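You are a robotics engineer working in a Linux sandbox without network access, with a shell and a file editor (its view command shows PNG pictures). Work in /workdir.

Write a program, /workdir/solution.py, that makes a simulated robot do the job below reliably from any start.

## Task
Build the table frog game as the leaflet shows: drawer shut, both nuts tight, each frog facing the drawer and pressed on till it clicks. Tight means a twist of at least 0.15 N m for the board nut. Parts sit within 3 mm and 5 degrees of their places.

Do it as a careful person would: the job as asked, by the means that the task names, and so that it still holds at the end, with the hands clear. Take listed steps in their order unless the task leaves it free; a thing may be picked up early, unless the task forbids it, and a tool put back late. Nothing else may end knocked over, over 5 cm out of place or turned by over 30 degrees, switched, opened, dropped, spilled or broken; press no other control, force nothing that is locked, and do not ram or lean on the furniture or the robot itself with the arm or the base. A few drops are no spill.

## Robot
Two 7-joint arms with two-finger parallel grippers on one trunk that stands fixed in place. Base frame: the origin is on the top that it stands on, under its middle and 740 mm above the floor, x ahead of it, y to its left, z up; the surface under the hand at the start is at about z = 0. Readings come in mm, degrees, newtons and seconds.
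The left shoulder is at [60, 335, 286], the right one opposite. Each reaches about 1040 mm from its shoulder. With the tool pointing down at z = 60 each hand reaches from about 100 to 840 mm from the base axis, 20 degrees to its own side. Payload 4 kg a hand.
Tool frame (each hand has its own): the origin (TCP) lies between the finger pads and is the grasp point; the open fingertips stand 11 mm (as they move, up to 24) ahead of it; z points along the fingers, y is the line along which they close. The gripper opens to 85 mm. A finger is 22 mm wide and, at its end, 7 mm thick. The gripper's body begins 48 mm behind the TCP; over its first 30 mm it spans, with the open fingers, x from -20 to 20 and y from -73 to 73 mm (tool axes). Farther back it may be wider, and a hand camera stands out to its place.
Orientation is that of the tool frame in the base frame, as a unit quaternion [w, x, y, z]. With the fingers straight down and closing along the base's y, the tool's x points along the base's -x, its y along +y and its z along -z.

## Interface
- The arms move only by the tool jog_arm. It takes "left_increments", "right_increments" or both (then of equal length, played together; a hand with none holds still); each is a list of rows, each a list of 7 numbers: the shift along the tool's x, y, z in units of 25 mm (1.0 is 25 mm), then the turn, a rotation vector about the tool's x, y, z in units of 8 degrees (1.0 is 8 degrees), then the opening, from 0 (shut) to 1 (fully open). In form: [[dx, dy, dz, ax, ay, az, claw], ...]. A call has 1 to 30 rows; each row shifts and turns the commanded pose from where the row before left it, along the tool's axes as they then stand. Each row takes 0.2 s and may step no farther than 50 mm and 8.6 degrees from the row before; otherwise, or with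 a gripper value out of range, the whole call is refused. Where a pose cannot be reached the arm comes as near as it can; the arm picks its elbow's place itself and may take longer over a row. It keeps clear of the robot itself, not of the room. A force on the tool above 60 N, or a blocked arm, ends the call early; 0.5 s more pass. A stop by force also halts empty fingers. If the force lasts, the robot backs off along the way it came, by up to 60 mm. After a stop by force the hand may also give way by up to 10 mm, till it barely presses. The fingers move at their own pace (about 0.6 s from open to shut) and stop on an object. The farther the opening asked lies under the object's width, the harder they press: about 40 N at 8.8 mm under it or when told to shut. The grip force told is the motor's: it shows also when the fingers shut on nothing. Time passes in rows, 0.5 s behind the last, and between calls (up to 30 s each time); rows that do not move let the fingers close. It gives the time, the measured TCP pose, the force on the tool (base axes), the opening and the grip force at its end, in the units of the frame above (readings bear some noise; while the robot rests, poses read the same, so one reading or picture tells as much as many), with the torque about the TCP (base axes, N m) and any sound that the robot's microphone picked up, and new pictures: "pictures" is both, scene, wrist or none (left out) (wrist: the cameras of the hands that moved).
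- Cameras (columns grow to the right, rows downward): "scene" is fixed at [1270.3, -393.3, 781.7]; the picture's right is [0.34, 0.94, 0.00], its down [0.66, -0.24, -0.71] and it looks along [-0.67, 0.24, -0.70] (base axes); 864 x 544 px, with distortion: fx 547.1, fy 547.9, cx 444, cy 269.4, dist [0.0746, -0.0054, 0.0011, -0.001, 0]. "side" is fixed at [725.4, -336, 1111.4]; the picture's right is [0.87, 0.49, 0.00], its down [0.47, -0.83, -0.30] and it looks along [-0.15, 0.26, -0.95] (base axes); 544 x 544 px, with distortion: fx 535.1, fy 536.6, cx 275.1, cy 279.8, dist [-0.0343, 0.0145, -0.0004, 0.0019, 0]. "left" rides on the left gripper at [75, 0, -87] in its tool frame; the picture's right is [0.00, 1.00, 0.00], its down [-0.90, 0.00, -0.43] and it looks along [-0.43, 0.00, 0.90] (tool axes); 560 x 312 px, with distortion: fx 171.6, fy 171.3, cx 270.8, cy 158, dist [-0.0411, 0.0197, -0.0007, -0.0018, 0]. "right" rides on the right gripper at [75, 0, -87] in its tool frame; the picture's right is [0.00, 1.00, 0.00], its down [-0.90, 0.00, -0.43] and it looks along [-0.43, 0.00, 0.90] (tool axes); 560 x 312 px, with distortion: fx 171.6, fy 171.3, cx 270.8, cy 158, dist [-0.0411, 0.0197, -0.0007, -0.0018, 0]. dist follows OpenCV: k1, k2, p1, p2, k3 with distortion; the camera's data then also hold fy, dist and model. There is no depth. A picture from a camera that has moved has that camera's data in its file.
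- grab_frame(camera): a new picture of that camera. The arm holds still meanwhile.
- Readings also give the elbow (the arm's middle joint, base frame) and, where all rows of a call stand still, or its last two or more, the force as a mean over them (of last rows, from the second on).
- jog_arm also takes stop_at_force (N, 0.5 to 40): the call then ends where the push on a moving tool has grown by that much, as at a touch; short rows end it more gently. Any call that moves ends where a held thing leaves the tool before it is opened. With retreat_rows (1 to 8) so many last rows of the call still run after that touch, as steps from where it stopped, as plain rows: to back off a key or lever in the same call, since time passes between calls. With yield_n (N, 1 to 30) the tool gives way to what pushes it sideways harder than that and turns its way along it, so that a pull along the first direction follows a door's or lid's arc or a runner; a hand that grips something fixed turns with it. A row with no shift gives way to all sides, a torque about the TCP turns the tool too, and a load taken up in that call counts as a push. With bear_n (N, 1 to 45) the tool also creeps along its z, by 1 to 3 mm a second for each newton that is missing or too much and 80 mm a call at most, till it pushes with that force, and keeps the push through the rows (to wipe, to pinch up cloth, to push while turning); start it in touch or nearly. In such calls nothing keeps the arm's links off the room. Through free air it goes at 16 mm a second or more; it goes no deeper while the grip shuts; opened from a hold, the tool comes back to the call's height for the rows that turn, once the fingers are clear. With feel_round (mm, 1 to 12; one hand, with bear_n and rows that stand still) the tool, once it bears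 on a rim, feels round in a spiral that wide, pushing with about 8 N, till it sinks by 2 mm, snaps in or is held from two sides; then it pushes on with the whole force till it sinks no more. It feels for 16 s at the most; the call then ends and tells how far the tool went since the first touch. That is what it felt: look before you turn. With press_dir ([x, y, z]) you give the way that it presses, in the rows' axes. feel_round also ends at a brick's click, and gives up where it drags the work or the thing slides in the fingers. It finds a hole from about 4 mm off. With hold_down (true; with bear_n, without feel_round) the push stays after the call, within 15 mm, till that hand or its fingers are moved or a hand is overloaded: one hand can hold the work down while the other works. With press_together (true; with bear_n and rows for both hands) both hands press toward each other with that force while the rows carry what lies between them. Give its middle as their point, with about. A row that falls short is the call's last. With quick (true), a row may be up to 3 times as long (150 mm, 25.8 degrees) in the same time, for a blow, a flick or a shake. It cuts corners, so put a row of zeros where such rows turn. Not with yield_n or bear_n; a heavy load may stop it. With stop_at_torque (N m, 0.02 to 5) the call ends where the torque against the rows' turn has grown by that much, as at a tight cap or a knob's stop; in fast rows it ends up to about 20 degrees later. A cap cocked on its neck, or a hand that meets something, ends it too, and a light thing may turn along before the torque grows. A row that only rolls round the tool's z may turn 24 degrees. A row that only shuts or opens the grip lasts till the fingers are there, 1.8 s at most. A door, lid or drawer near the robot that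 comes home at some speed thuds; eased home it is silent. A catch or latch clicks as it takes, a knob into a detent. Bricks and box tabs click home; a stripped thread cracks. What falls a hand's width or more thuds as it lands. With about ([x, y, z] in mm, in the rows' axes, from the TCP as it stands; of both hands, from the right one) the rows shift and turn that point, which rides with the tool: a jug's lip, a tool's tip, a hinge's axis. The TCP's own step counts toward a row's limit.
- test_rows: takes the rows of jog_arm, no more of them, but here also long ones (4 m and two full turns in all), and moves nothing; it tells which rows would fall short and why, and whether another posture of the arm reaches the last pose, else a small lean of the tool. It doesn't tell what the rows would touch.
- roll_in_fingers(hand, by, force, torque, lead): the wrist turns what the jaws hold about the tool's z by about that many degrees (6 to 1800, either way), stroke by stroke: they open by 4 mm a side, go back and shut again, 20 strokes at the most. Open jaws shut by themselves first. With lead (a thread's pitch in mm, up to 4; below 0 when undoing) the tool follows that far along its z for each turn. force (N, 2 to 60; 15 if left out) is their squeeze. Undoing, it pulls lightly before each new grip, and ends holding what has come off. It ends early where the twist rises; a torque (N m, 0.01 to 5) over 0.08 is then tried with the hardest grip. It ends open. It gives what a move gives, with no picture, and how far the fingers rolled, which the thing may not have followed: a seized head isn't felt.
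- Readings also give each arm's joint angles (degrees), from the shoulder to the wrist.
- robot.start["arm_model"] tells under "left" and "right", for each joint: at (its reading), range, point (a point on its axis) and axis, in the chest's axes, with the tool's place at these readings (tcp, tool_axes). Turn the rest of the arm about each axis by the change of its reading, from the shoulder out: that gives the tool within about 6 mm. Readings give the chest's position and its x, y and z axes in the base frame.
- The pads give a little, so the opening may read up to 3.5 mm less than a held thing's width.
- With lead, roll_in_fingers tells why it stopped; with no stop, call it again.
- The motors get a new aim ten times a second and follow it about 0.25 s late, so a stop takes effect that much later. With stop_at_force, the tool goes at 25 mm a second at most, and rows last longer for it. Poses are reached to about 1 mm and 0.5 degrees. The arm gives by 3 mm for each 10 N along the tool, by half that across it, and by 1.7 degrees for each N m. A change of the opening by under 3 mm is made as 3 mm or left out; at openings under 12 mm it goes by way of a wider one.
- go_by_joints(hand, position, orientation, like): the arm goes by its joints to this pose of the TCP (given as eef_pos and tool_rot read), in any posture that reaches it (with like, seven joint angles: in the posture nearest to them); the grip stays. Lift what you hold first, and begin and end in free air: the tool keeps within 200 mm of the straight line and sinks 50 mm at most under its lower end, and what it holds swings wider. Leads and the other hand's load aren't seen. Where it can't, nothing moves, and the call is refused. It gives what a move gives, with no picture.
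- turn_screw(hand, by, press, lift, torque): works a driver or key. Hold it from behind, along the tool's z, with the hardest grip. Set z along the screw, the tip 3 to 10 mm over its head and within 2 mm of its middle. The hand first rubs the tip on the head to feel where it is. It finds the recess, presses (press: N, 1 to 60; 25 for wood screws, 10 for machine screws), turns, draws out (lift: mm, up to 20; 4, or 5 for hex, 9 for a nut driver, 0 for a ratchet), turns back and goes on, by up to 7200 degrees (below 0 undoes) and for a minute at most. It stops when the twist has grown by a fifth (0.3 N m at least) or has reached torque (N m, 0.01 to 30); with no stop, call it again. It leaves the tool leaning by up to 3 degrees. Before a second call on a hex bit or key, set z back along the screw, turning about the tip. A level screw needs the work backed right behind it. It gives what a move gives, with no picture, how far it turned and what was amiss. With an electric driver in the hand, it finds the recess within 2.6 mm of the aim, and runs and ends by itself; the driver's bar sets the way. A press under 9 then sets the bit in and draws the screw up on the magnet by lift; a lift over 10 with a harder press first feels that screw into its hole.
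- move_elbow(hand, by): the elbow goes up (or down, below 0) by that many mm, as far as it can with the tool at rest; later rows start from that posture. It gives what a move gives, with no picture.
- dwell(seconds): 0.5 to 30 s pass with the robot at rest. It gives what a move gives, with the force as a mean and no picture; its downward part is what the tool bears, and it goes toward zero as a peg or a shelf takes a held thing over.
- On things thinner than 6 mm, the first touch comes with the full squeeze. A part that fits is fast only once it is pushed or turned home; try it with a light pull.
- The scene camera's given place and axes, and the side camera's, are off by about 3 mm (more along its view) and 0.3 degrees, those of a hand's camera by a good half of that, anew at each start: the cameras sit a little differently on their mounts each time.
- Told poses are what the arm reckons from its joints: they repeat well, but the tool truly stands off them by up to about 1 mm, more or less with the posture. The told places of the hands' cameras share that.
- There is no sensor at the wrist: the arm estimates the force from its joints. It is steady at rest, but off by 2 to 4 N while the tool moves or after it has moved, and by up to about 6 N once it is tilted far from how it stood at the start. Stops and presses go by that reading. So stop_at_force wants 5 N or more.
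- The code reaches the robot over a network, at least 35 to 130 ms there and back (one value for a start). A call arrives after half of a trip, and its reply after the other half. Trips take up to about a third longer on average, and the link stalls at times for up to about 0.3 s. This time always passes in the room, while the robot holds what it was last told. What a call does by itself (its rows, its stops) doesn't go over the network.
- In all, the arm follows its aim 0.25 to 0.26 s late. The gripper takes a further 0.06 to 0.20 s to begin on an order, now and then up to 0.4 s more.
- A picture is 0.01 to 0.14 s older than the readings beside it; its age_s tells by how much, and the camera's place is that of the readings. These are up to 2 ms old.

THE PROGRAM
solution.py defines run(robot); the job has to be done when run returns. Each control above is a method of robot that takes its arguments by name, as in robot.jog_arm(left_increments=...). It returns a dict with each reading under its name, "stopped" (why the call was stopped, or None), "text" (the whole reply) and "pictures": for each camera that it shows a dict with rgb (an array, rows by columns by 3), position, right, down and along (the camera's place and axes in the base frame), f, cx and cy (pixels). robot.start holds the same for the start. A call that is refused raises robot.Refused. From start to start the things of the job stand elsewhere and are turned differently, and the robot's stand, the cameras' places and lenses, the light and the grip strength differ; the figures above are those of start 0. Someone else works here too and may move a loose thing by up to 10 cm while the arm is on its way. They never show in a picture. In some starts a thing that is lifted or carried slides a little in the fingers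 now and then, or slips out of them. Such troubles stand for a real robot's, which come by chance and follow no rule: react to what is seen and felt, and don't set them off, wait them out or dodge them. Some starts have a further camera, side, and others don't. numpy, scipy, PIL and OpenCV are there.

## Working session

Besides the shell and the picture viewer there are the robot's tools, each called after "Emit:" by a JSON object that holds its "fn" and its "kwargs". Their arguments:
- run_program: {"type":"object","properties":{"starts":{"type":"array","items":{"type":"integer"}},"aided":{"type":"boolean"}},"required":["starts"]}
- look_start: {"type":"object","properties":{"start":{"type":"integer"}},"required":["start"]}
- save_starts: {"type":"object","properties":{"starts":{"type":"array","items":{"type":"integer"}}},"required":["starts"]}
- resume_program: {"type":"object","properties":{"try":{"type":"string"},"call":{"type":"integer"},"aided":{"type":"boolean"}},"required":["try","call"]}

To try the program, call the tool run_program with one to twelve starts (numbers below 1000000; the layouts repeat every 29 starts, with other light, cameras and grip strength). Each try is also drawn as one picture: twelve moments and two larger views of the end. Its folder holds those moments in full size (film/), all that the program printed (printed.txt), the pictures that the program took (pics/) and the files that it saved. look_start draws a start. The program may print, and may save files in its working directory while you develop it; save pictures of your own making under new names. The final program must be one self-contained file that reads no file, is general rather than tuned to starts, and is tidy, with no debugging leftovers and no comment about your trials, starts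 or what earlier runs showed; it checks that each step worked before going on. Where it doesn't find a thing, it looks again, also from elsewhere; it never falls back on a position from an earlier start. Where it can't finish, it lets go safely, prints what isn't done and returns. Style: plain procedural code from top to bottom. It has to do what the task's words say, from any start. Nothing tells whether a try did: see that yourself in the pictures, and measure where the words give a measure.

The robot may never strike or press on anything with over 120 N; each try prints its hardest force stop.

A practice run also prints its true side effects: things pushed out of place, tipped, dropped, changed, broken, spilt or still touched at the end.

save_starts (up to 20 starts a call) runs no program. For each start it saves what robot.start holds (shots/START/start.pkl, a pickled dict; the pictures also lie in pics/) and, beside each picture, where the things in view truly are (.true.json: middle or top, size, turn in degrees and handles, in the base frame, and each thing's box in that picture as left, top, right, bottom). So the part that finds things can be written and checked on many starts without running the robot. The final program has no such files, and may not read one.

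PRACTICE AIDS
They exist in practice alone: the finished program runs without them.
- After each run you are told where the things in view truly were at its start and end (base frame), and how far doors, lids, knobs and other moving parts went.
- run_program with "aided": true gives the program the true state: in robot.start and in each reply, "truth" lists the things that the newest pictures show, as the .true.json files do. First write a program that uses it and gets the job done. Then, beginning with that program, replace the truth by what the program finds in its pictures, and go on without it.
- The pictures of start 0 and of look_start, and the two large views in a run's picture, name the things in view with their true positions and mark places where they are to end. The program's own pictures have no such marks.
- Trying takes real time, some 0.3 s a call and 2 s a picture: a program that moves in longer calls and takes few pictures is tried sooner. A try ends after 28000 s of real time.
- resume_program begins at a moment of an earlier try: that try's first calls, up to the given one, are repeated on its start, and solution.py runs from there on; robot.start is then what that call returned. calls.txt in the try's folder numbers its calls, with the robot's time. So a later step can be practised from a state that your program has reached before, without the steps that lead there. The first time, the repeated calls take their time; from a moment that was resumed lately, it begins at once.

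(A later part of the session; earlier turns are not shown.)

View /workdir/v/m.png

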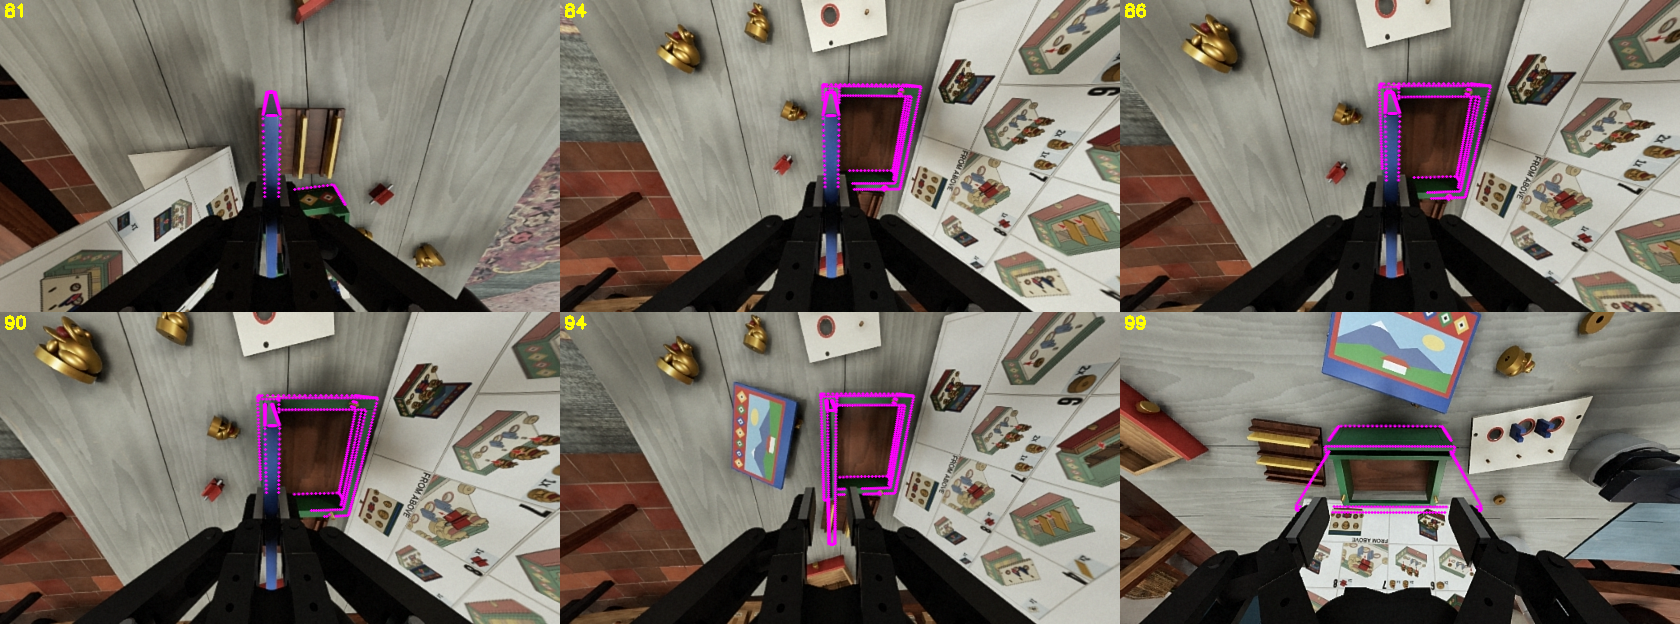

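```bash
cd /workdir && wc -l dev/*.py && cat dev/a_math.py dev/b_kin.py dev/c_shapes.py
```

```text
    85 dev/a_math.py
    93 dev/b_kin.py
   159 dev/c_parts.py
   117 dev/c_shapes.py
   143 dev/d_edges.py
   207 dev/e_space.py
   107 dev/f_move.py
    72 dev/g_see.py
   269 dev/h_find.py
   321 dev/i_handle.py
   213 dev/j_job.py
    26 dev/t0.py
    21 dev/t1.py
    11 dev/t10.py
     6 dev/t2.py
     7 dev/t3.py
     7 dev/t4.py
    22 dev/t5.py
    22 dev/t6.py
     5 dev/t7.py
    18 dev/t8.py
     6 dev/t9.py
    55 dev/x_dbg.py
    65 dev/x_exp.py
  2057 total
from functools import lru_cache

import cv2
import numpy as np
from scipy import fft, ndimage
from scipy.sparse.csgraph import dijkstra
from scipy.spatial.transform import Rotation

HANDS = ("left", "right")
UP = np.array([0.0, 0.0, 1.0])
RANDOM = np.random.default_rng(0)
S = {}  # what the program knows: the last readings, the places of things, what the hands hold


# ---------------------------------------------------------------- poses (4 x 4, mm and degrees)

def unit(v):
    v = np.asarray(v, float)
    return v / np.maximum(np.linalg.norm(v, axis=-1, keepdims=True), 1e-9)


def shift(x=0.0, y=0.0, z=0.0):
    T = np.eye(4)
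    T[:3, 3] = x, y, z
    return T


def turn(axis, degrees):
    T = np.eye(4)
    axis = np.eye(3)["xyz".index(axis)] if isinstance(axis, str) else unit(axis)
    T[:3, :3] = Rotation.from_rotvec(axis * np.radians(degrees)).as_matrix()
    return T


def flat(x, y, yaw, z=0.0):
    return shift(x, y, z) @ turn("z", yaw)


def inv(T):
    return np.linalg.inv(T)


def apply(T, points):
    return np.asarray(points, float) @ T[:3, :3].T + T[:3, 3]


def yaw_of(T):
    return float(np.degrees(np.arctan2(T[1, 0], T[0, 0])))


def wrap(degrees):
    return (degrees + 180.0) % 360.0 - 180.0


def rotvec(T):
    return np.degrees(Rotation.from_matrix(T[:3, :3]).as_rotvec())


def gap(A, B):
    """Distance and angle between two poses."""
    return float(np.linalg.norm(A[:3, 3] - B[:3, 3])), float(np.linalg.norm(rotvec(inv(A) @ B)))


def nudge(v):
    """The pose made of a shift v[:3] and a rotation vector v[3:]."""
    T = shift(*v[:3])
    T[:3, :3] = Rotation.from_rotvec(np.radians(v[3:])).as_matrix()
    return T


def blend(A, B, share):
    T = A @ nudge([0, 0, 0, *(rotvec(inv(A) @ B) * share)])
    T[:3, 3] = A[:3, 3] + (B[:3, 3] - A[:3, 3]) * share
    return T


def raised(T, height):
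    return shift(0, 0, height) @ T


def backed(T, distance):
    return T @ shift(0, 0, -distance)


DOWN = turn("y", 180)  # fingers down, closing along y, the camera toward -x


# ---------------------------------------------------------------- the arms

def read_arm(model, chest):
    """Joint points and axes of an arm at zero angles, in the base frame."""
    points = np.array(model["point"] + [model["tcp"]], float)
    axes = unit(model["axis"] + model["tool_axes"])
    for i, angle in enumerate(model["at"]):
        R = turn(axes[i], -angle)[:3, :3]
        points[i + 1:] = (points[i + 1:] - points[i]) @ R.T + points[i]
        axes[i + 1:] = axes[i + 1:] @ R.T
    return {"points": points + chest, "axes": np.round(axes[:7]), "tool": np.round(axes[7:]).T,
            "range": np.array(model["range"], float)}


def spin(axis, radians):
    K = np.cross(np.eye(3), axis)
    return np.eye(3) + np.sin(radians)[:, None, None] * K + (1 - np.cos(radians))[:, None, None] * (K @ K)


def forward(hand, Q):
    """For each row of joint angles: the joints' points, their axes and the tool's pose."""
    arm = S["arm"][hand]
    Q = np.radians(np.atleast_2d(Q))
    R = np.tile(np.eye(3), (len(Q), 1, 1))
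    points, axes = [np.tile(arm["points"][0], (len(Q), 1))], []
    for i in range(7):
        axes.append(R @ arm["axes"][i])
        R = R @ spin(arm["axes"][i], Q[:, i])
        points.append(points[-1] + R @ (arm["points"][i + 1] - arm["points"][i]))
    T = np.tile(np.eye(4), (len(Q), 1, 1))
    T[:, :3, :3], T[:, :3, 3] = R @ arm["tool"], points[-1]
    return np.stack(points, 1), np.stack(axes, 1), T


def follow(hand, Q, T, rounds=4):
    """Moves each row of joint angles, by as little as will do, to its tool pose; tells which arrived."""
    Q = np.array(np.atleast_2d(Q), float)
    for i in range(rounds + 1):
        points, axes, now = forward(hand, Q)
        miss = np.concatenate([(T[..., :3, 3] - now[:, :3, 3]) / 300, Rotation.from_matrix(
            T[..., :3, :3] @ now[:, :3, :3].transpose(0, 2, 1)).as_rotvec()], 1)
        if i < rounds:
            J = np.concatenate([np.cross(axes, points[:, 7:] - points[:, :7]) / 300, axes], 2)
            step = J @ np.linalg.solve(J.transpose(0, 2, 1) @ J + 1e-4 * np.eye(6), miss[..., None])
            Q += np.clip(np.degrees(step[..., 0]), -25, 25)
    return Q, np.linalg.norm(miss, axis=1) < 0.003


def joint_room(hand, Q):
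    """Degrees left to the nearest joint limit; a stretched elbow counts as a limit."""
    low, high = S["arm"][hand]["range"].T
    return np.minimum(Q - low - [0, 0, 0, 6, 0, 0, 0], high - Q).min(-1)


def zyz(R, flip):
    first = np.arctan2(flip * R[:, 1, 2], flip * R[:, 0, 2])
    last = np.arctan2(flip * R[:, 2, 1], -flip * R[:, 2, 0])
    return np.degrees(np.stack([first, flip * np.arccos(np.clip(R[:, 2, 2], -1, 1)), last], 1))


def postures(hand, poses, swivels=(0, -15, 15, -30, 30, -50, 50, -70, 70)):
    """Postures that reach the tool poses, as the poses' indices and the joint angles."""
    arm = S["arm"][hand]
    poses = np.reshape(poses, (-1, 4, 4))
    shoulder = arm["points"][1]
    upper, fore, tool = np.diff(arm["points"][[1, 3, 5, 7], 2])
    reach = poses[:, :3, 3] - tool * poses[:, :3, 2] - shoulder
    far = np.linalg.norm(reach, axis=1)
    index = np.repeat(np.flatnonzero((far < upper + fore - 1) & (far > 230)), len(swivels))
    if not len(index):
        return index, np.zeros((0, 7))
    swivel = np.radians(np.resize(swivels, len(index)))[:, None]
    reach, far = reach[index], far[index, None]
    n = reach / far
    u = unit(UP - n * n[:, 2:])
    along = (far ** 2 + upper ** 2 - fore ** 2) / (2 * far)
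    elbow = along * n + np.sqrt(upper ** 2 - along ** 2) * (np.cos(swivel) * u + np.sin(swivel) * np.cross(n, u))
    z1, z2 = unit(elbow), unit(reach - elbow)
    y = unit(np.cross(z1, z2))
    bend = np.degrees(np.arccos(np.sum(z1 * z2, 1)))[:, None]
    wrist = np.stack([np.cross(y, z2), y, z2], 1) @ poses[index, :3, :3] @ arm["tool"].T
    Q = np.concatenate([np.hstack([zyz(np.stack([np.cross(y, z1), y, z1], 2), a), bend, zyz(wrist, b)])
                        for a in (1, -1) for b in (1, -1)]) * arm["axes"].sum(1)
    index = np.tile(index, 4)
    keep = joint_room(hand, Q) > 0
    if not keep.any():
        return index[keep], Q[keep]
    index = index[keep]
    Q, arrived = follow(hand, Q[keep], poses[index], 3)
    keep = arrived & (joint_room(hand, Q) > 2)
    return index[keep], Q[keep]


# ---------------------------------------------------------------- shapes

def block(x0, x1, y0, y1, z0, z1, radius=0.0):
    """A solid, as its frame, its half sizes and the radius by which it is padded all round."""
    return shift((x0 + x1) / 2, (y0 + y1) / 2, (z0 + z1) / 2), np.abs([x1 - x0, y1 - y0, z1 - z0]) / 2, radius


def rod(a, b, radius):
    way = np.subtract(b, a)
    frame = shift(*np.add(a, b) / 2) @ turn("z", np.degrees(np.arctan2(way[1], way[0])))
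    frame = frame @ turn("y", np.degrees(np.arctan2(np.hypot(*way[:2]), way[2])))
    return frame, np.array([0, 0, np.linalg.norm(way) / 2]), radius


def placed(T, blocks):
    return [(T @ frame, half, radius) for frame, half, radius in blocks]


def line(a, b, radius=0.0, pitch=4.0):
    """Outline rows (point, direction, facing, radius) along an edge or, with a radius, a rod's two sides."""
    a, b = np.array(a, float), np.array(b, float)
    count = max(2, int(np.linalg.norm(b - a) / pitch))
    points = a + (b - a) * ((np.arange(count) + 0.5) / count)[:, None]
    return np.array([[*p, *unit(b - a), 0, 0, 0, r] for p in points for r in {radius, -radius}])


def ring(x, y, z, radius, count=24, facing=None):
    """Outline rows round a level circle; facing: (outward, upward) of the side from which it shows."""
    angle = np.arange(count) * 2 * np.pi / count
    c, s, one = np.cos(angle), np.sin(angle), np.ones(count)
    out, upward = facing or (0, 0)
    return np.column_stack([x + radius * c, y + radius * s, z * one, -s, c, 0 * one,
                            out * c, out * s, upward * one, 0 * one])


def loop(x0, x1, y0, y1, z, pitch=4.0):
    corners = [(x0, y0, z), (x1, y0, z), (x1, y1, z), (x0, y1, z)]
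    return np.concatenate([line(corners[i - 1], corners[i], pitch=pitch) for i in range(4)])


def uprights(x0, x1, y0, y1, z0, z1, pitch=4.0):
    return np.concatenate([line((x, y, z0), (x, y, z1), pitch=pitch) for x in (x0, x1) for y in (y0, y1)])


def cage(x0, x1, y0, y1, z0, z1, pitch=4.0):
    return np.concatenate([loop(x0, x1, y0, y1, z0, pitch), loop(x0, x1, y0, y1, z1, pitch),
                           uprights(x0, x1, y0, y1, z0, z1, pitch)])


def moved_outline(T, rows):
    return np.column_stack([apply(T, rows[:, :3]), rows[:, 3:6] @ T[:3, :3].T, rows[:, 6:9] @ T[:3, :3].T, rows[:, 9]])


def fingertip(opening):
    """How far the fingertips stand ahead of the TCP."""
    return float(np.sqrt(57.5 ** 2 - (opening / 2 - 5.7) ** 2) - 33)


def link(a, b, half_width, radius):
    """A bar of a finger's linkage, between two (y, z) points of the tool's frame."""
    way = np.subtract(b, a)
    frame = shift(0, *np.add(a, b) / 2) @ turn("x", np.degrees(np.arctan2(way[1], way[0])))
    return frame, np.array([half_width - radius, np.linalg.norm(way) / 2, 0]), radius


def finger_blocks(opening):
    """Both fingers in the tool's frame: the pads and their linkages."""
    y, tip = opening / 2, fingertip(opening)
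    swing = np.arccos((y - 5.7) / 57.5) - np.radians(49.9)
    knuckle = 30.6 + 31.5 * np.cos(swing) + 4.1 * np.sin(swing), -83.5 + 31.5 * np.sin(swing) - 4.1 * np.cos(swing)
    finger = [block(-11, 11, y, y + 7.5, tip - 38, tip), link((y + 7.5, tip - 42), (y + 25.5, tip - 51), 14, 6),
              link((y + 25.5, tip - 51), knuckle, 14, 6), link(knuckle, (30.6, -83.5), 14, 7),
              link((13.2, -77.5), (y + 7.5, tip - 44.5), 19.5, 6)]
    return finger + placed(turn("z", 180), finger)


@lru_cache(64)
def hand_blocks(opening):
    """The hand in the tool's frame: fingers, palm, body, the boxes on both sides of it and the wrist."""
    return finger_blocks(opening) + [
        block(-20, 20, -28, 28, -100, -48), rod((0, 0, -125), (0, 0, -310), 42), block(-52, -30, -21, 21, -124, -81),
        block(30, 94, -15, 15, -120, -84), block(30, 82, -45, 45, -175, -138)]


UNKNOWN, GREY, WHITE, RED, BROWN, WOOD, BRASS, GREEN, BLUE, PAPER, PRINT = range(11)


def painted(colour, points):
    return np.column_stack([points, np.full(len(points), colour)])


def coat(colour, blocks, pitch):
    """Points (x, y, z, colour) all over the blocks' faces."""
    points = []
    for frame, half, _ in blocks:
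        grid = np.stack(np.meshgrid(*(np.linspace(-1, 1, int(2 * h / pitch) + 2) for h in half)), -1).reshape(-1, 3)
        points.append(apply(frame, grid[np.abs(grid).max(1) == 1] * half))
    return painted(colour, np.concatenate(points))


def coat_round(colour, shape, pitch, drum=False):
    """Points (x, y, z, colour) all over the image of the unit ball, or of the unit drum, under a 4 x 4 map."""
    size = np.linalg.norm(shape[:3, :3], axis=0).max()
    points = unit(coat(colour, [block(-size, size, -size, size, -size, size)], pitch * 1.3)[:, :3])
    if drum:
        points /= np.maximum(np.hypot(points[:, 0], points[:, 1]), np.abs(points[:, 2]))[:, None]
    return painted(colour, apply(shape, points))


def moved_skin(T, skin):
    return np.column_stack([apply(T, skin[:, :3]), skin[:, 3]])


def egg(x, y, z, a, b, c, tilt=0.0):
    return shift(x, y, z) @ turn("x", tilt) @ np.diag([a, b, c, 1.0])
```

```bash
cd /workdir && cat dev/c_parts.py dev/d_edges.py dev/e_space.py
```

```text
# ---------------------------------------------------------------- the parts
# Each has its origin in the middle of its foot, x along its width and its front toward -y.

SIDES = (-1, 1)


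def grips(point, width, closing, leans, gape=16.0, roll=0.0, cost=0.0, final=True):
    """Grips with the pads' ends round a point, closing along the part's y turned by closing degrees."""
    return [{"pose": shift(*point) @ turn("z", closing) @ turn("y", roll) @ turn("z", half) @ DOWN @ turn("y", lean)
             @ shift(0, 0, 9 - fingertip(width)), "width": width, "gape": min(85, width + gape), "final": final, "slant": np.eye(4),
             "cost": cost + 0.1 * abs(lean) + 0.004 * lean ** 2} for half in (0, 180) for lean in leans]


def part(outline, blocks, skin, cell, **more):
    """A part's edges, solids and coloured surface; cell is the grain with which it is searched for."""
    skin = np.concatenate(skin)
    return {"outline": np.concatenate(outline), "blocks": blocks, "skin": skin, "cell": cell, "rests": [np.eye(4)],
            "middle": (skin[:, :3].min(0) + skin[:, :3].max(0)) / 2, "symmetry": 360, "round": False, **more}


def cabinet_model():
    outline = [line((-95, -75, 62), (95, -75, 62)), line((-81, -63, 62), (81, -63, 62)), loop(-95, 95, 51, 75, 80),
               line((-81, -75, 52), (81, -75, 52)), line((-81, -63, 52), (81, -63, 52)), line((-95, -75, 12), (95, -75, 12)),
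               loop(-90.6, 90.6, 58.5, 67.5, 80), loop(-95, 95, -75, 75, 0, 8), uprights(-95, 95, -75, 75, 0, 62)]
    blocks = [block(-95, 95, -75, -63, 52, 62), block(-95, 95, 51, 75, 0, 80), block(-95, 95, -75, 75, 0, 12)]
    for s in SIDES:
        outline += [line((95 * s, -75, 62), (95 * s, 51, 62)), line((81 * s, -63, 62), (81 * s, 51, 62)),
                    line((81 * s, -75, 12), (81 * s, -75, 52)), line((81 * s, -75, 12), (81 * s, 51, 12), pitch=8),
                    line((88 * s, -42, 63), (88 * s, -42, 75), 3, 3), line((95 * s, 51, 62), (95 * s, 51, 80))]
        blocks += [block(81 * s, 95 * s, -75, 75, 0, 62), block(85.5 * s, 90.5 * s, -44.5, -39.5, 62, 76)]
    skin = [coat(GREEN, blocks, 4.5), coat(BROWN, [block(-78, 78, -72, 48, 12.1, 12.1)], 3)]
    return part(outline, blocks, skin, 8, grips=grips((0, 63, 60), 24, 0, (0, -15, 15, -30, 30)))


def drawer_model():
    outline = [cage(-88, 88, -58, -50, 0, 38), line((-80, 76, 36), (80, 76, 36)), line((-80, 76, 0), (80, 76, 0), pitch=8),
               loop(-73.4, 73.4, -35.3, 69.3, 36), line((0, -76, 19), (0, -66, 19), 8.7, 3)]
    blocks = [block(-88, 88, -58, -50, 0, 38), block(-80, 80, -50, -35.3, 0, 36), block(-80, 80, 69.3, 76, 0, 36),
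              block(-80, 80, -50, 76, 0, 5), block(-8, 8, -76, -58, 11, 27)]
    leans = (0, -20, 20, -35, 35, -50, 50)
    held = []
    for s in SIDES:
        outline += [line((80 * s, -50, 36), (80 * s, 76, 36)), line((80 * s, 76, 0), (80 * s, 76, 36)),
                    line((80 * s, -50, 0), (80 * s, 76, 0), pitch=8)]
        outline += [loop(a * s, b * s, c, d, 34, 3) for a, b in ((18.5, 22.6), (29.5, 33.5)) for c, d in ((-35.3, -29.3), (63.3, 69.3))]
        blocks += [block(73.4 * s, 80 * s, -50, 76, 0, 36)]
        held += grips((26 * s, -43.65, 26), 28.7, 0, leans, 8) + grips((26 * s, 69.65, 23), 12.7, 0, leans, cost=2, final=False)
        held += [grip for y in (0, 30) for grip in grips((76.7 * s, y, 23), 6.6, 90, leans, 20, cost=2 + y / 10, final=False)]
    return part(outline, blocks, [coat(RED, blocks[:1], 3), coat(WOOD, blocks[1:], 4)], 7, grips=held)


def board_model():
    outline = [cage(-95, 95, -62.5, 62.5, 0, 8), ring(0, -27.5, 8, 17), ring(0, -27.5, 8, 12.5)]
    outline += [line((x, 32.5, 9), (x, 32.5, 14), 3, 2) for x in (-60, 0, 60)]
    blocks = [block(-95, 95, -62.5, 62.5, 0, 8)] + [block(x - 2.5, x + 2.5, 30, 35, 8, 15) for x in (-60, 0, 60)]
    held = grips((0, -27.5, 23), 52, 90, (0, -15, 15, -30, 30, -42, 42))
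    for s in SIDES:
        outline += [ring(88 * s, -29.5, 8, 3.5, 12), ring(52 * s, -23.5, 8, 15), ring(52 * s, -23.5, 8, 10.5),
                    loop(18 * s, 26 * s, -39.5, -32.3, 37), loop(18 * s, 26 * s, -22.7, -15.5, 37),
                    uprights(18 * s, 26 * s, -39.5, -15.5, 8, 37)]
        blocks += [block(18 * s, 26 * s, -39.5, -15.5, 8, 37)]
        held += grips((22 * s, -27.5, 23), 24, 0, (0, -15, 15, -30, 30), cost=8)
    skin = [coat(WHITE, blocks[:1], 3.5), coat(BLUE, blocks[4:], 3)]
    skin += [coat_round(BROWN, egg(x, y, 8.1, r, r, 0.05), 2, True) for x, y, r in ((0, -27.5, 17), (52, -23.5, 15), (-52, -23.5, 15))]
    return part(outline, blocks, skin, 6, grips=held)


def holder_model():
    rails = [(y + s * half, y + s * (half + 6)) for y, half in ((-50, 3.5), (0, 3.5), (50, 4.7)) for s in SIDES]
    blocks = [block(-60, 60, -70, 70, 0, 10)] + [block(-60, 60, *rail, 10, 22) for rail in rails]
    return part([cage(-60, 60, -70, 70, 0, 10)] + [loop(-60, 60, *rail, 22, 6) for rail in rails], blocks, [coat(BROWN, blocks, 3.5)], 6)


def plate(half, thick, height):
    """The outline of an upright plate; its short edges, which tell most when it is held, have many points."""
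    ends = [line((half * s, -1.4, z), (half * s, 1.4, z), pitch=0.25) for s in SIDES for z in (0, height)]
    return [cage(-half, half, -thick / 2, thick / 2, 0, height, 3)] + ends


def divider_model():
    """Beside the backboard the hand comes down at a slant, and rights itself partly before it shuts."""
    slanted = [{**grip, "slant": inv(grip["pose"]) @ shift(0, 0, 26) @ turn("x", roll) @ shift(0, 0, -23) @ grip["pose"]}
               for grip in grips((0, 0, 23.5), 6, 0, (0,), 10, cost=20) + grips((0, 0, 26), 6, 0, (-15, 15), 10, cost=24) for roll in (-14, 14)]
    blocks = [block(-51.5, 51.5, -3, 3, 0, 31)]
    return part(plate(51.5, 6, 31), blocks, [coat(BRASS, blocks, 2)], 4, symmetry=180,
                grips=grips((0, 0, 23), 6, 0, (0,), 12) + grips((0, 0, 26), 6, 0, (-15, 15, -25, 25), 12, cost=4) + slanted)


def backboard_model():
    """It is held off its middle, so that the hand's camera sees down along one end."""
    blocks = [block(-90, 90, -4, 4, 0, 128)]
    held = [grip for s in SIDES for grip in grips((30 * s, 0, 105), 8, 0, (0, -15, 15, -30, 30))
            if apply(grip["pose"], (75, 0, -87))[0] * s > 96]
    return part(plate(90, 8, 128), blocks, [coat(BLUE, blocks, 3)], 7, grips=held)


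def wheel_model():
    """The wheel lies on two of its four blades."""
    blades = [shift(0, 0, 12.7) @ turn("x", angle) for angle in (45, 135)]
    outline = [moved_outline(T, cage(-16, 16, -16, 16, -2, 2, 3)) for T in blades]
    outline += [line((17 * s, 0, 12.7), (28 * s, 0, 12.7), 3, 2) for s in SIDES]
    outline += [moved_outline(shift(0, 0, 12.7) @ turn("y", 90 * s), ring(0, 0, 29, 3, 10, (-1, 0))) for s in SIDES]
    blocks = [b for T in blades for b in placed(T, [block(-16, 16, -16, 16, -2, 2)])] + [block(-29, 29, -2.5, 2.5, 10.2, 15.2)]
    held = grips((0, 0, 11.5), 25.4, 0, (0,)) + grips((0, 0, 15), 58, 90, (-15, 15, -30, 30), cost=8)
    held += grips((0, 0, 15.5), 25.4, 0, (-20, 20, -35, 35, -50, 50), final=False) + grips((0, 0, 16), 58, 90, (-45, 45), cost=8, final=False)
    return part(outline, blocks, [coat(RED, blocks[:2], 1.2)], 2, symmetry=180, grips=held)


def nut_model():
    outline = [ring(0, 0, 13, 12.8), ring(0, 0, 13, 3, 12), line((0, 0, 1), (0, 0, 12), 12.8, 2), ring(0, 0, 0, 12.8, 24, (1, 0))]
    upright = [grip for closing in range(0, 180, 30) for grip in grips((0, 0, 11), 25.5, closing, (0,))]
    leaning = [grip for closing in range(0, 180, 30) for z, lean in ((14, 20), (15, 35), (16, 50))
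               for grip in grips((0, 0, z), 25.5, closing, (-lean, lean), final=False)]
    return part(outline, [block(-9, 9, -9, 9, 4, 9, 4)], [coat_round(BRASS, egg(0, 0, 6.5, 12.8, 12.8, 6.5), 0.9, True)], 2,
                symmetry=10, grips=upright + leaning)


def frog_model(radius):
    """On its round foot: the tongue, the body and both jaws, then haunches, eyes, pupils and forelegs."""
    eggs = [egg(0, -11, 26.1, 12.2, 8.1, 6.6), egg(0, 4.1, 12.5, 18, 18.4, 16.1), egg(0, -11.8, 19, 16.2, 14.6, 4.6),
            egg(0, -6.1, 33.7, 16.4, 15.9, 5.5, -35.3)]
    for s in SIDES:
        eggs += [egg(16.2 * s, 6, 7.1, 4.6, 11.5, 8.2), egg(9.7 * s, -3.4, 38.8, 4.5, 4.5, 4.5),
                 egg(10.9 * s, -7.4, 41.1, 2, 2, 2), egg(10.8 * s, -12, 7.8, 3.7, 3.7, 8.9)]
    scale = radius / 23
    eggs = [egg(0, 0, 6, radius, radius, 6)] + [egg(0, 0, 12, scale, scale, scale) @ e for e in eggs]
    outline = [ring(0, 0, z, radius, 32, facing) for z, facing in ((0, (1, 0)), (0, (0, -1)), (12, (1, 0)), (12, (0, 1)))]
    outline += [line((0, 0, 1), (0, 0, 11), radius, 2), ring(0, 0, 0, 3.2, 10, (0, -1))]
    side = 0.55 * radius
    blocks = [block(-side, side, -side, side, 0.45 * radius, 0.45 * radius, 0.45 * radius),
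              block(-9 * scale, 9 * scale, -17 * scale, 12 * scale, 12, 12 + 35 * scale, 9 * scale)]
    skin = [coat_round(RED if i == 1 else BRASS, e, 1.3 * scale, i == 0) for i, e in enumerate(eggs)]
    held = [grip for closing in (90, 75, 105) for grip in grips((0, 0, 11.5), 2 * radius, closing, (0,), 9, cost=abs(closing - 90) / 3)]
    held += grips((0, 0, 14), 2 * radius, 90, (-15, 15, -28, 28), 9, cost=5)
    held = [{**grip, "cost": grip["cost"] + 15 * (grip["pose"][1, 0] > 0)} for grip in held]  # its turn shows best from the front
    rests = [np.eye(4)]
    for spun, tilt in ((0, 85), (52, 91), (-52, 91), (145, 97), (-145, 97), (180, 93), (105, 102.3), (-105, 102.3)):
        rests += [shift(0, 0, radius * np.sin(np.radians(tilt)) + max(0, 0.21 * (tilt - 90))) @ turn("x", tilt) @ turn("z", spun)]
        for out, z, roll in ((2, 15.8, 45), (2, 15.8, 57), (3, 8, 80), (3, 8, 102), (3, 8, 124), (4, 6, 145)):
            held += grips(apply(turn("z", 90 - spun), (out, 0, z)), 2 * radius, 90 - spun, (0,), 18, roll, final=False)
    presses = grips((0, 0, 23), 41.6 * scale, 90, (0,), 14)
    return part(outline, blocks, skin, 2.7 * scale, eggs=eggs, round=True, rests=rests, grips=held, presses=presses)


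def leaflet_model():
    """A card that leans back over its foot; its print is a grid of pictures."""
    sheet = shift(0, -96, 2) @ turn("x", -30)
    pictures = [(x, 0, z) for x in (-154, -51, 51, 154) for z in (129, 219)] + [(-103, 0, 49), (103, 0, 49)]
    paper = [(x, 0, z) for x in (-198, -103, 0, 103, 198) for z in (85, 129, 174, 219, 260)] + [(x, 0, 49) for x in (-180, -35, 35, 180)]
    return part([moved_outline(sheet @ turn("x", 90), loop(-210, 210, 0, 304, 0, 8))],
                placed(sheet, [block(-210, 210, 0, 2, 0, 304)]) + [block(-210, 210, -96, 97, 0, 3)],
                [painted(PRINT, apply(sheet, pictures * 2)), painted(PAPER, apply(sheet, paper))], 12)


KINDS = {"cabinet": cabinet_model(), "drawer": drawer_model(), "board": board_model(), "holder": holder_model(),
         "divider": divider_model(), "backboard": backboard_model(), "wheel": wheel_model(), "nut": nut_model(),
         "big frog": frog_model(23), "small frog": frog_model(16), "leaflet": leaflet_model()}


# ---------------------------------------------------------------- pictures and outlines

def project(view, points):
    """Pixels and depths of points given in the base frame."""
    p = (points - view["pose"][:3, 3]) @ view["pose"][:3, :3]
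    depth = p[..., 2]
    x, y = p[..., 0] / np.maximum(depth, 1), p[..., 1] / np.maximum(depth, 1)
    k1, k2, p1, p2, k3 = view["dist"]
    r2 = np.minimum(x * x + y * y, 6.0)
    k = 1 + r2 * (k1 + r2 * (k2 + r2 * k3))
    u = x * k + 2 * p1 * x * y + p2 * (r2 + 2 * x * x)
    v = y * k + p1 * (r2 + 2 * y * y) + 2 * p2 * x * y
    K = view["K"]
    return np.stack([K[0, 0] * u + K[0, 2], K[1, 1] * v + K[1, 2]], -1), depth


def in_picture(view, pixels, depth, border=2):
    rows, columns = view["rgb"].shape[:2]
    return ((depth > 20) & (pixels[..., 0] > border) & (pixels[..., 0] < columns - 1 - border)
            & (pixels[..., 1] > border) & (pixels[..., 1] < rows - 1 - border))


def on_level(view, pixels, z):
    """Where the rays through these pixels meet the level z."""
    pixels = np.reshape(pixels, (-1, 1, 2)).astype(float)
    xy = cv2.undistortPointsIter(pixels, view["K"], view["dist"], None, None, (3, 20, 1e-4))[:, 0]
    rays = np.column_stack([xy, np.ones(len(xy))]) @ view["pose"][:3, :3].T
    eye = view["pose"][:3, 3]
    return eye + rays * ((z - eye[2]) / np.minimum(rays[:, 2], -1e-3))[:, None]


def sample(image, pixels):
    grid = np.reshape(pixels, (pixels.shape[0], -1, 2)).astype(np.float32)
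    values = cv2.remap(image, grid, None, cv2.INTER_LINEAR, borderMode=cv2.BORDER_REPLICATE)
    return values.reshape(pixels.shape[:-1] + image.shape[2:])


def hidden(eye, points, blocks, grow=-0.3):
    """Which of the points lie behind one of the blocks, seen from the eye."""
    covered = np.zeros(len(points), bool)
    if not len(blocks) or not len(points):
        return covered
    frames, half, radius = map(np.array, zip(*blocks))
    half = half + radius[:, None] + grow
    centres, rays = frames[:, :3, 3] - eye, points - eye
    along = np.clip(rays @ centres.T / np.sum(rays ** 2, 1)[:, None], 0, 1)
    apart = np.sum(centres ** 2, 1) - 2 * along * (rays @ centres.T) + along ** 2 * np.sum(rays ** 2, 1)[:, None]
    p, b = np.nonzero(apart < np.sum(half ** 2, 1))
    start = np.einsum("bi,bij->bj", -centres, frames[:, :3, :3])[b]
    way = np.einsum("pi,pij->pj", rays[p], frames[b, :3, :3]) + 1e-7
    first, second = (-half[b] - start) / way, (half[b] - start) / way
    enter, leave = np.minimum(first, second).max(1), np.maximum(first, second).min(1)
    covered[p[(enter < leave) & (enter < 1) & (leave > 0)]] = True
    return covered


def rim(egg, eye):
    """Outline rows round an ellipsoid (the unit ball's image under a 4 x 4 map) as the eye sees it."""
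    eye = apply(inv(egg), eye)
    u = unit(np.cross(eye, [0.3, 0.5, 0.81]))
    circle = ring(0, 0, 0, 1, int(8 + np.linalg.norm(egg[:3, :3])))[:, :6].reshape(-1, 2, 3)[..., :2] @ [u, np.cross(unit(eye), u)]
    points = apply(egg, eye / (eye @ eye) + circle[:, 0] * np.sqrt(max(0, 1 - 1 / (eye @ eye))))
    return np.column_stack([points, unit(circle[:, 1] @ egg[:3, :3].T), np.zeros((len(points), 4))])


def behind_eggs(eye, points, eggs):
    covered = np.zeros(len(points), bool)
    for back in map(inv, eggs):
        start, way = apply(back, eye), (points - eye) @ back[:3, :3].T
        nearest = np.minimum(-(way @ start) / np.sum(way ** 2, 1), 1)
        covered |= np.linalg.norm(start + nearest[:, None] * way, axis=1) < 0.98
    return covered


def visible_outline(view, part, T, screens=()):
    """The outline's points that the view shows, with their directions, in the part's own frame."""
    eye = apply(inv(T), view["pose"][:3, 3])
    rows = np.concatenate([part["outline"]] + [rim(egg, eye) for egg in part.get("eggs", [])[1:]])
    points, along, facing, radius = np.split(rows, [3, 6, 9], 1)
    points = points + radius * unit(np.cross(along, points - eye))
    seen = (np.sum(facing * (eye - points), 1) >= 0) & in_picture(view, *project(view, apply(T, points)), 4)
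    seen[seen] = ~(behind_eggs(eye, points[seen], part["eggs"]) if "eggs" in part else hidden(eye, points[seen], part["blocks"]))
    seen[seen] = ~hidden(view["pose"][:3, 3], apply(T, points[seen]), view["screens"] + list(screens), 1.5)
    return points[seen], along[seen]


def find_edges(view, points, along, reach):
    """For outline points: the picture's normal, the nearby edge's pixel and that edge's contrast."""
    pixels = project(view, points)[0]
    tangent = unit(project(view, points + along)[0] - pixels)
    normal = tangent[:, ::-1] * [1, -1]
    steps = np.arange(-reach - 1, reach + 1.01, 0.5)
    grid = (pixels[:, None, None] + steps[:, None, None] * normal[:, None, None]
            + np.array([-1.2, 0, 1.2])[:, None] * tangent[:, None, None])
    profile = sample(view["soft"], grid).mean(2)
    slope = np.linalg.norm(profile[:, 2:] - profile[:, :-2], axis=2)
    before, middle, after = slope[:, :-2], slope[:, 1:-1], slope[:, 2:]
    contrast = middle / (profile[:, 2:-2].max(2) + 40)
    peaks = (middle >= before) & (middle > after)
    score = peaks * np.sqrt(np.minimum(contrast, 0.3)) * np.exp(-(steps[2:-2] / reach) ** 2 * 0.7)
    pick = np.arange(len(points)), score.argmax(1)
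    bow = np.maximum(2 * middle - before - after, 1e-6)
    offset = steps[2:-2][pick[1]] + 0.25 * np.clip((after - before) / bow, -1, 1)[pick]
    return normal, pixels + offset[:, None] * normal, (contrast * peaks)[pick]


def fit_outline(shots, spreads, reaches=(8, 5, 3, 2, 1.5)):
    """Fits numbers, each expected to be 0 give or take its spread, so that outlines lie on edges.

    A shot is (view, part, place, screens); place(numbers) is the part's pose. Returns the numbers and the
    share of the visible outline that lies on an edge; it is low too if the edges that run one way are missing."""
    spreads = np.array(spreads, float)
    x = np.zeros(len(spreads))
    share = 0.0
    for i, reach in enumerate(np.repeat(reaches, 2)):
        if i % 2 == 0:
            outlines = [visible_outline(view, part, place(x), screens) for view, part, place, screens in shots]
        rows, misses, weights, ways = [], [], [], []
        for (view, _, place, _), (points, along) in zip(shots, outlines):
            if len(points) < 4:
                continue
            T = place(x)
            normal, target, contrast = find_edges(view, apply(T, points), along @ T[:3, :3].T, reach)
            pixels = project(view, apply(T, points))[0]
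            moved = [project(view, apply(place(x + 0.05 * e), points))[0] for e in np.eye(len(x))]
            rows.append(np.sum((np.array(moved) - pixels) * normal, 2).T / 0.05)
            misses.append(np.sum((target - pixels) * normal, 1))
            weights.append(np.clip((contrast - 0.03) / 0.07, 0, 1))
            ways.append(np.abs(along).argmax(1))
        if sum(map(len, misses)) < 12:
            return x, 0.0
        J, miss, weight, way = map(np.concatenate, (rows, misses, weights, ways))
        step = np.zeros(len(x))
        for width in (0.6 * reach, 0.4 * reach, 0.3 * reach, 0.3 * reach):
            w = weight / (1 + ((miss - J @ step) / width) ** 2) ** 2 / max(width, 0.5) ** 2 * 0.2
            step = np.linalg.solve(J.T @ (J * w[:, None]) + np.diag(spreads ** -2), J.T @ (w * miss) - x / spreads ** 2)
        x = x + step
        found = (np.abs(miss - J @ step) < 0.8) & (weight > 0.3)
        share = min([found.mean()] + [found[way == i].mean() + 0.2 for i in (0, 1) if np.sum(way == i) >= 8])
        S['groups'] = (found.mean(), [(np.sum(way == i), round(float(found[way == i].mean()), 2) if np.any(way == i) else 0) for i in (0, 1)])
    return x, share


# ---------------------------------------------------------------- where things are, and the room between them

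POST = [block(0, 0, 0, 0, -50, 25, 52), block(-102, 90, -27, 27, 66, 118), rod((8, 0, 100), (-160, 0, 736), 20)]
TABLE = block(-2000, 2000, -2000, 2000, -100, 0)
UNSEEN = block(150, 2000, -2000, 2000, -100, 275)  # anything may stand in here until the table has been looked over


def tool(hand):
    w, x, y, z = S["now"][hand + "_tool_rot"]
    T = shift(*(S["bias"][hand] + S["now"][hand + "_eef_pos"]))
    T[:3, :3] = Rotation.from_quat([x, y, z, w]).as_matrix()
    return T


def joints(hand):
    return np.array(S["now"][hand + "_joint angles"], float)


def opening_of(hand):
    return float(np.clip(S["now"][hand + "_gripper_width"], 0, 85))


def other(hand):
    return HANDS[hand == "left"]


def kind_of(name):
    return KINDS[S["things"][name]["kind"]]


def pose_of(name):
    """A thing's or a hand's pose in the base frame. A thing's own pose is kept relative to what bears it."""
    if name is None:
        return np.eye(4)
    if name in HANDS:
        return tool(name)
    return pose_of(S["things"][name]["on"]) @ S["things"][name]["pose"]


def put(name, T, on=None):
    S["things"][name].update(on=on, pose=inv(pose_of(on)) @ T)


def rides(name, bearer):
    return name == bearer or (name in S["things"] and rides(S["things"][name]["on"], bearer))


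def held_by(hand):
    return next((name for name, thing in S["things"].items() if thing["on"] == hand), None)


def blocks_on(bearer):
    """The solids of a thing and of all that it bears, or of what a hand holds, in the bearer's frame."""
    back = inv(pose_of(bearer))
    return [b for name in S["things"] if rides(name, bearer) for b in placed(back @ pose_of(name), kind_of(name)["blocks"])]


def thing_blocks(*without):
    return [b for name in S["things"] if not any(rides(name, w) for w in without)
            for b in placed(pose_of(name), kind_of(name)["blocks"])]


def column(hand):
    x, y, z = S["arm"][hand]["points"][1]
    return rod((x, y, 0), (x, y, z), 56)


def arm_blocks(hand, q):
    points, _, T = forward(hand, q)
    return [rod(points[0, 1], points[0, 3], 58), rod(points[0, 3], points[0, 5], 52)] + placed(T[0], hand_blocks(85))


def robot_blocks(hand):
    """What of the robot is in a hand's way: the post and the other arm."""
    return POST + [column(other(hand))] + arm_blocks(other(hand), joints(other(hand)))


def clearance(poses, moving, still, horizon=40.0):
    """For each pose of the moving solids, how far they keep from the still ones at least (up to the horizon)."""
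    poses = np.reshape(poses, (-1, 4, 4))
    room = np.full(len(poses), horizon)
    if not len(moving) or not len(still):
        return room
    (frames, half, radius), (still_frames, still_half, still_radius) = ([*map(np.array, zip(*b))] for b in (moving, still))
    frames = poses[:, None] @ frames
    offset = (frames[:, :, :3, 3] @ still_frames[:, :3, :3].transpose(1, 0, 2).reshape(3, -1)).reshape(len(poses), len(half), -1, 3)
    offset -= (still_frames[:, None, :3, 3] @ still_frames[:, :3, :3])[:, 0]
    outside = np.maximum(np.abs(offset) - still_half, 0)
    span = (np.linalg.norm(half, axis=1) + radius)[:, None] + still_radius + horizon
    i, a, b = np.nonzero(np.einsum("...i,...i", outside, outside) < span ** 2)
    # The gap of two boxes is at least their gap along any axis: try their faces, their edges and the nearest way.
    R = still_frames[b, :3, :3].transpose(0, 2, 1) @ frames[i, a, :3, :3]
    centre, half, still_half = offset[i, a, b], half[a], still_half[b]
    point = centre
    for _ in range(3):
        local = np.einsum("pi,pij->pj", np.clip(point, -still_half, still_half) - centre, R)
        point = centre + np.einsum("pij,pj->pi", R, np.clip(local, -half, half))
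    edges = R.transpose(0, 2, 1)
    axes = unit(np.concatenate([np.broadcast_to(np.eye(3), R.shape), edges, *(np.cross(e, edges) for e in np.eye(3)),
                                (point - np.clip(point, -still_half, still_half))[:, None]], 1))
    gaps = np.abs(axes @ centre[..., None]) - np.abs(axes) @ still_half[..., None] - np.abs(axes @ R) @ half[..., None]
    gaps = np.where(np.abs(axes).sum(2) > 0.9, gaps[..., 0], -1e3)
    np.minimum.at(room, i, gaps.max(1) - radius[a] - still_radius[b])
    return room


def arm_clearance(hand, Q, still):
    """How far the upper arm and the forearm keep from the solids, and the hand from its own upper arm."""
    points, axes, T = forward(hand, Q)
    room = np.full(len(T), np.inf)
    for joint, radius, solids in ((1, 62, still), (3, 58, still + [column(hand)])):
        frames = np.tile(np.eye(4), (len(T), 1, 1))
        z = unit(points[:, joint + 2] - points[:, joint])
        x = unit(np.cross(axes[:, joint], z))
        frames[:, :3] = np.stack([x, np.cross(z, x), z, points[:, joint]], 2)
        length = np.linalg.norm(points[0, joint + 2] - points[0, joint])
        room = np.minimum(room, clearance(frames, [rod((0, 0, 0), (0, 0, length), radius)], solids))
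        if joint == 1:
            own = clearance(inv(frames) @ T, hand_blocks(85)[10:], [rod((0, 0, 0), (0, 0, length), radius)])
            room = np.minimum(room, own)
    return room


def posture_cost(hand, Q):
    """Low for an elbow that stands high, a wrist that isn't turned over and joints far from their limits."""
    elbow = forward(hand, Q)[0][:, 3]
    return (np.maximum(0, 25 - joint_room(hand, Q)) + 0.06 * (700 - elbow[:, 2]) + 0.06 * np.abs(Q[:, [2, 4]]).sum(1)
            + 0.05 * np.maximum(0, np.abs(elbow[:, 1]) - 450) + 0.02 * np.abs(Q - joints(hand)).max(1))


def postures_for(hand, paths, still):
    """For each path (a few tool poses), the best posture at its last pose from which the arm can follow it all.

    Returns the postures and their costs, which are infinite where there is none."""
    paths = np.array(paths)
    best, cost = np.zeros((len(paths), 7)), np.full(len(paths), np.inf)
    index, Q = postures(hand, paths[:, 0])
    worst = np.zeros(len(index))
    for step in range(paths.shape[1]):
        if len(index):
            Q, arrived = follow(hand, Q, paths[index, step], 5 if step else 0)
            room = arm_clearance(hand, Q, still)
            worst = np.maximum(worst, posture_cost(hand, Q) + 0.5 * np.maximum(0, 25 - room))
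            keep = arrived & (joint_room(hand, Q) > 3) & (room > 2)
            index, Q, worst = index[keep], Q[keep], worst[keep]
    for i in np.argsort(-worst):
        best[index[i]], cost[index[i]] = Q[i], worst[i]
    return best, cost


def route(hand, goal):
    """Postures that lead the arm, and what it holds, clear of everything to the goal posture; or None.

    A tree of free ways grows from either end, upward first and then at random, until the two meet."""
    still = thing_blocks(hand) + robot_blocks(hand) + [S["ground"]]
    moving = hand_blocks(opening_of(hand)) + blocks_on(hand)
    roots = np.array([joints(hand), goal])
    ends = forward(hand, roots)[2]
    heavy = held_by(hand) and kind_of(held_by(hand))["cell"] > 5.5
    lowest = ends[:, 2, 2].max() + (0.25 if heavy else 0.6)

    def room(Q):
        T = forward(hand, Q)[2]
        free = np.minimum(clearance(T, moving, still + [column(hand)]), arm_clearance(hand, Q, still) + 10)
        return np.where((T[:, 2, 2] < lowest) & (joint_room(hand, Q) > 1), free, -100)

    def free_share(a, b):
        for pitch in (8, 1.5):
            Q = np.linspace(a, b, int(np.abs(b - a).max() / pitch) + 2)
            away = np.linalg.norm(forward(hand, Q)[2][:, None, :3, 3] - ends[:, :3, 3], axis=2)
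            free = room(Q) > np.minimum((margins + 0.15 * away).min(1), margin)
            if not free.all():
                return (free.argmin() - 1) / (len(Q) - 1)
        return 1

    def nearest(tree, q):
        return sorted(tree, key=lambda path: np.linalg.norm((path[-1] - q) * [1, 1, 0.7, 0.8, 0.4, 0.4, 0.2]))

    margins = np.minimum(room(roots) - 3, 25)
    trees = [[[root]] for root in roots]
    for i in range(900):
        mine, theirs, margin = trees[i % 2], trees[1 - i % 2], max(10, 25 - i / 20)
        q = mine[-1 if i < 8 else RANDOM.integers(len(mine))][-1]
        if i < 8 or RANDOM.random() < 0.5:
            step = np.array([0, 0, 0, 90.0 * (i > 1)]) if i < 8 else RANDOM.normal([0, 0, 0, 50], [90, 90, 40, 70])
            T = forward(hand, q)[2][0]
            target = follow(hand, q, shift(*step[[0, 1, 3]]) @ T @ turn("z", step[2]), 6)[0][0]
        else:
            target = q + RANDOM.random() * (theirs[RANDOM.integers(len(theirs))][-1] - q) + RANDOM.normal(0, 18, 7)
        path = nearest(mine, target)[0]
        share = free_share(path[-1], target)
        if share < 1:
            target = path[-1] + 0.8 * share * (target - path[-1])
            if share <= 0 or free_share(path[-1], target) < 1:
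                continue
        mine.append(path + [target])
        for rest in nearest(theirs, target)[:4 if i < 8 else 1]:
            if free_share(target, rest[-1]) == 1:
                path, way = (mine[-1] + rest[::-1])[::-1 if i % 2 else 1], []
                while len(path) > 1:
                    path = path[next(j for j in range(len(path) - 1, 0, -1) if j == 1 or free_share(path[0], path[j]) == 1):]
                    way.append(path[0])
                S['tries'] = i
                return way
    return None
```

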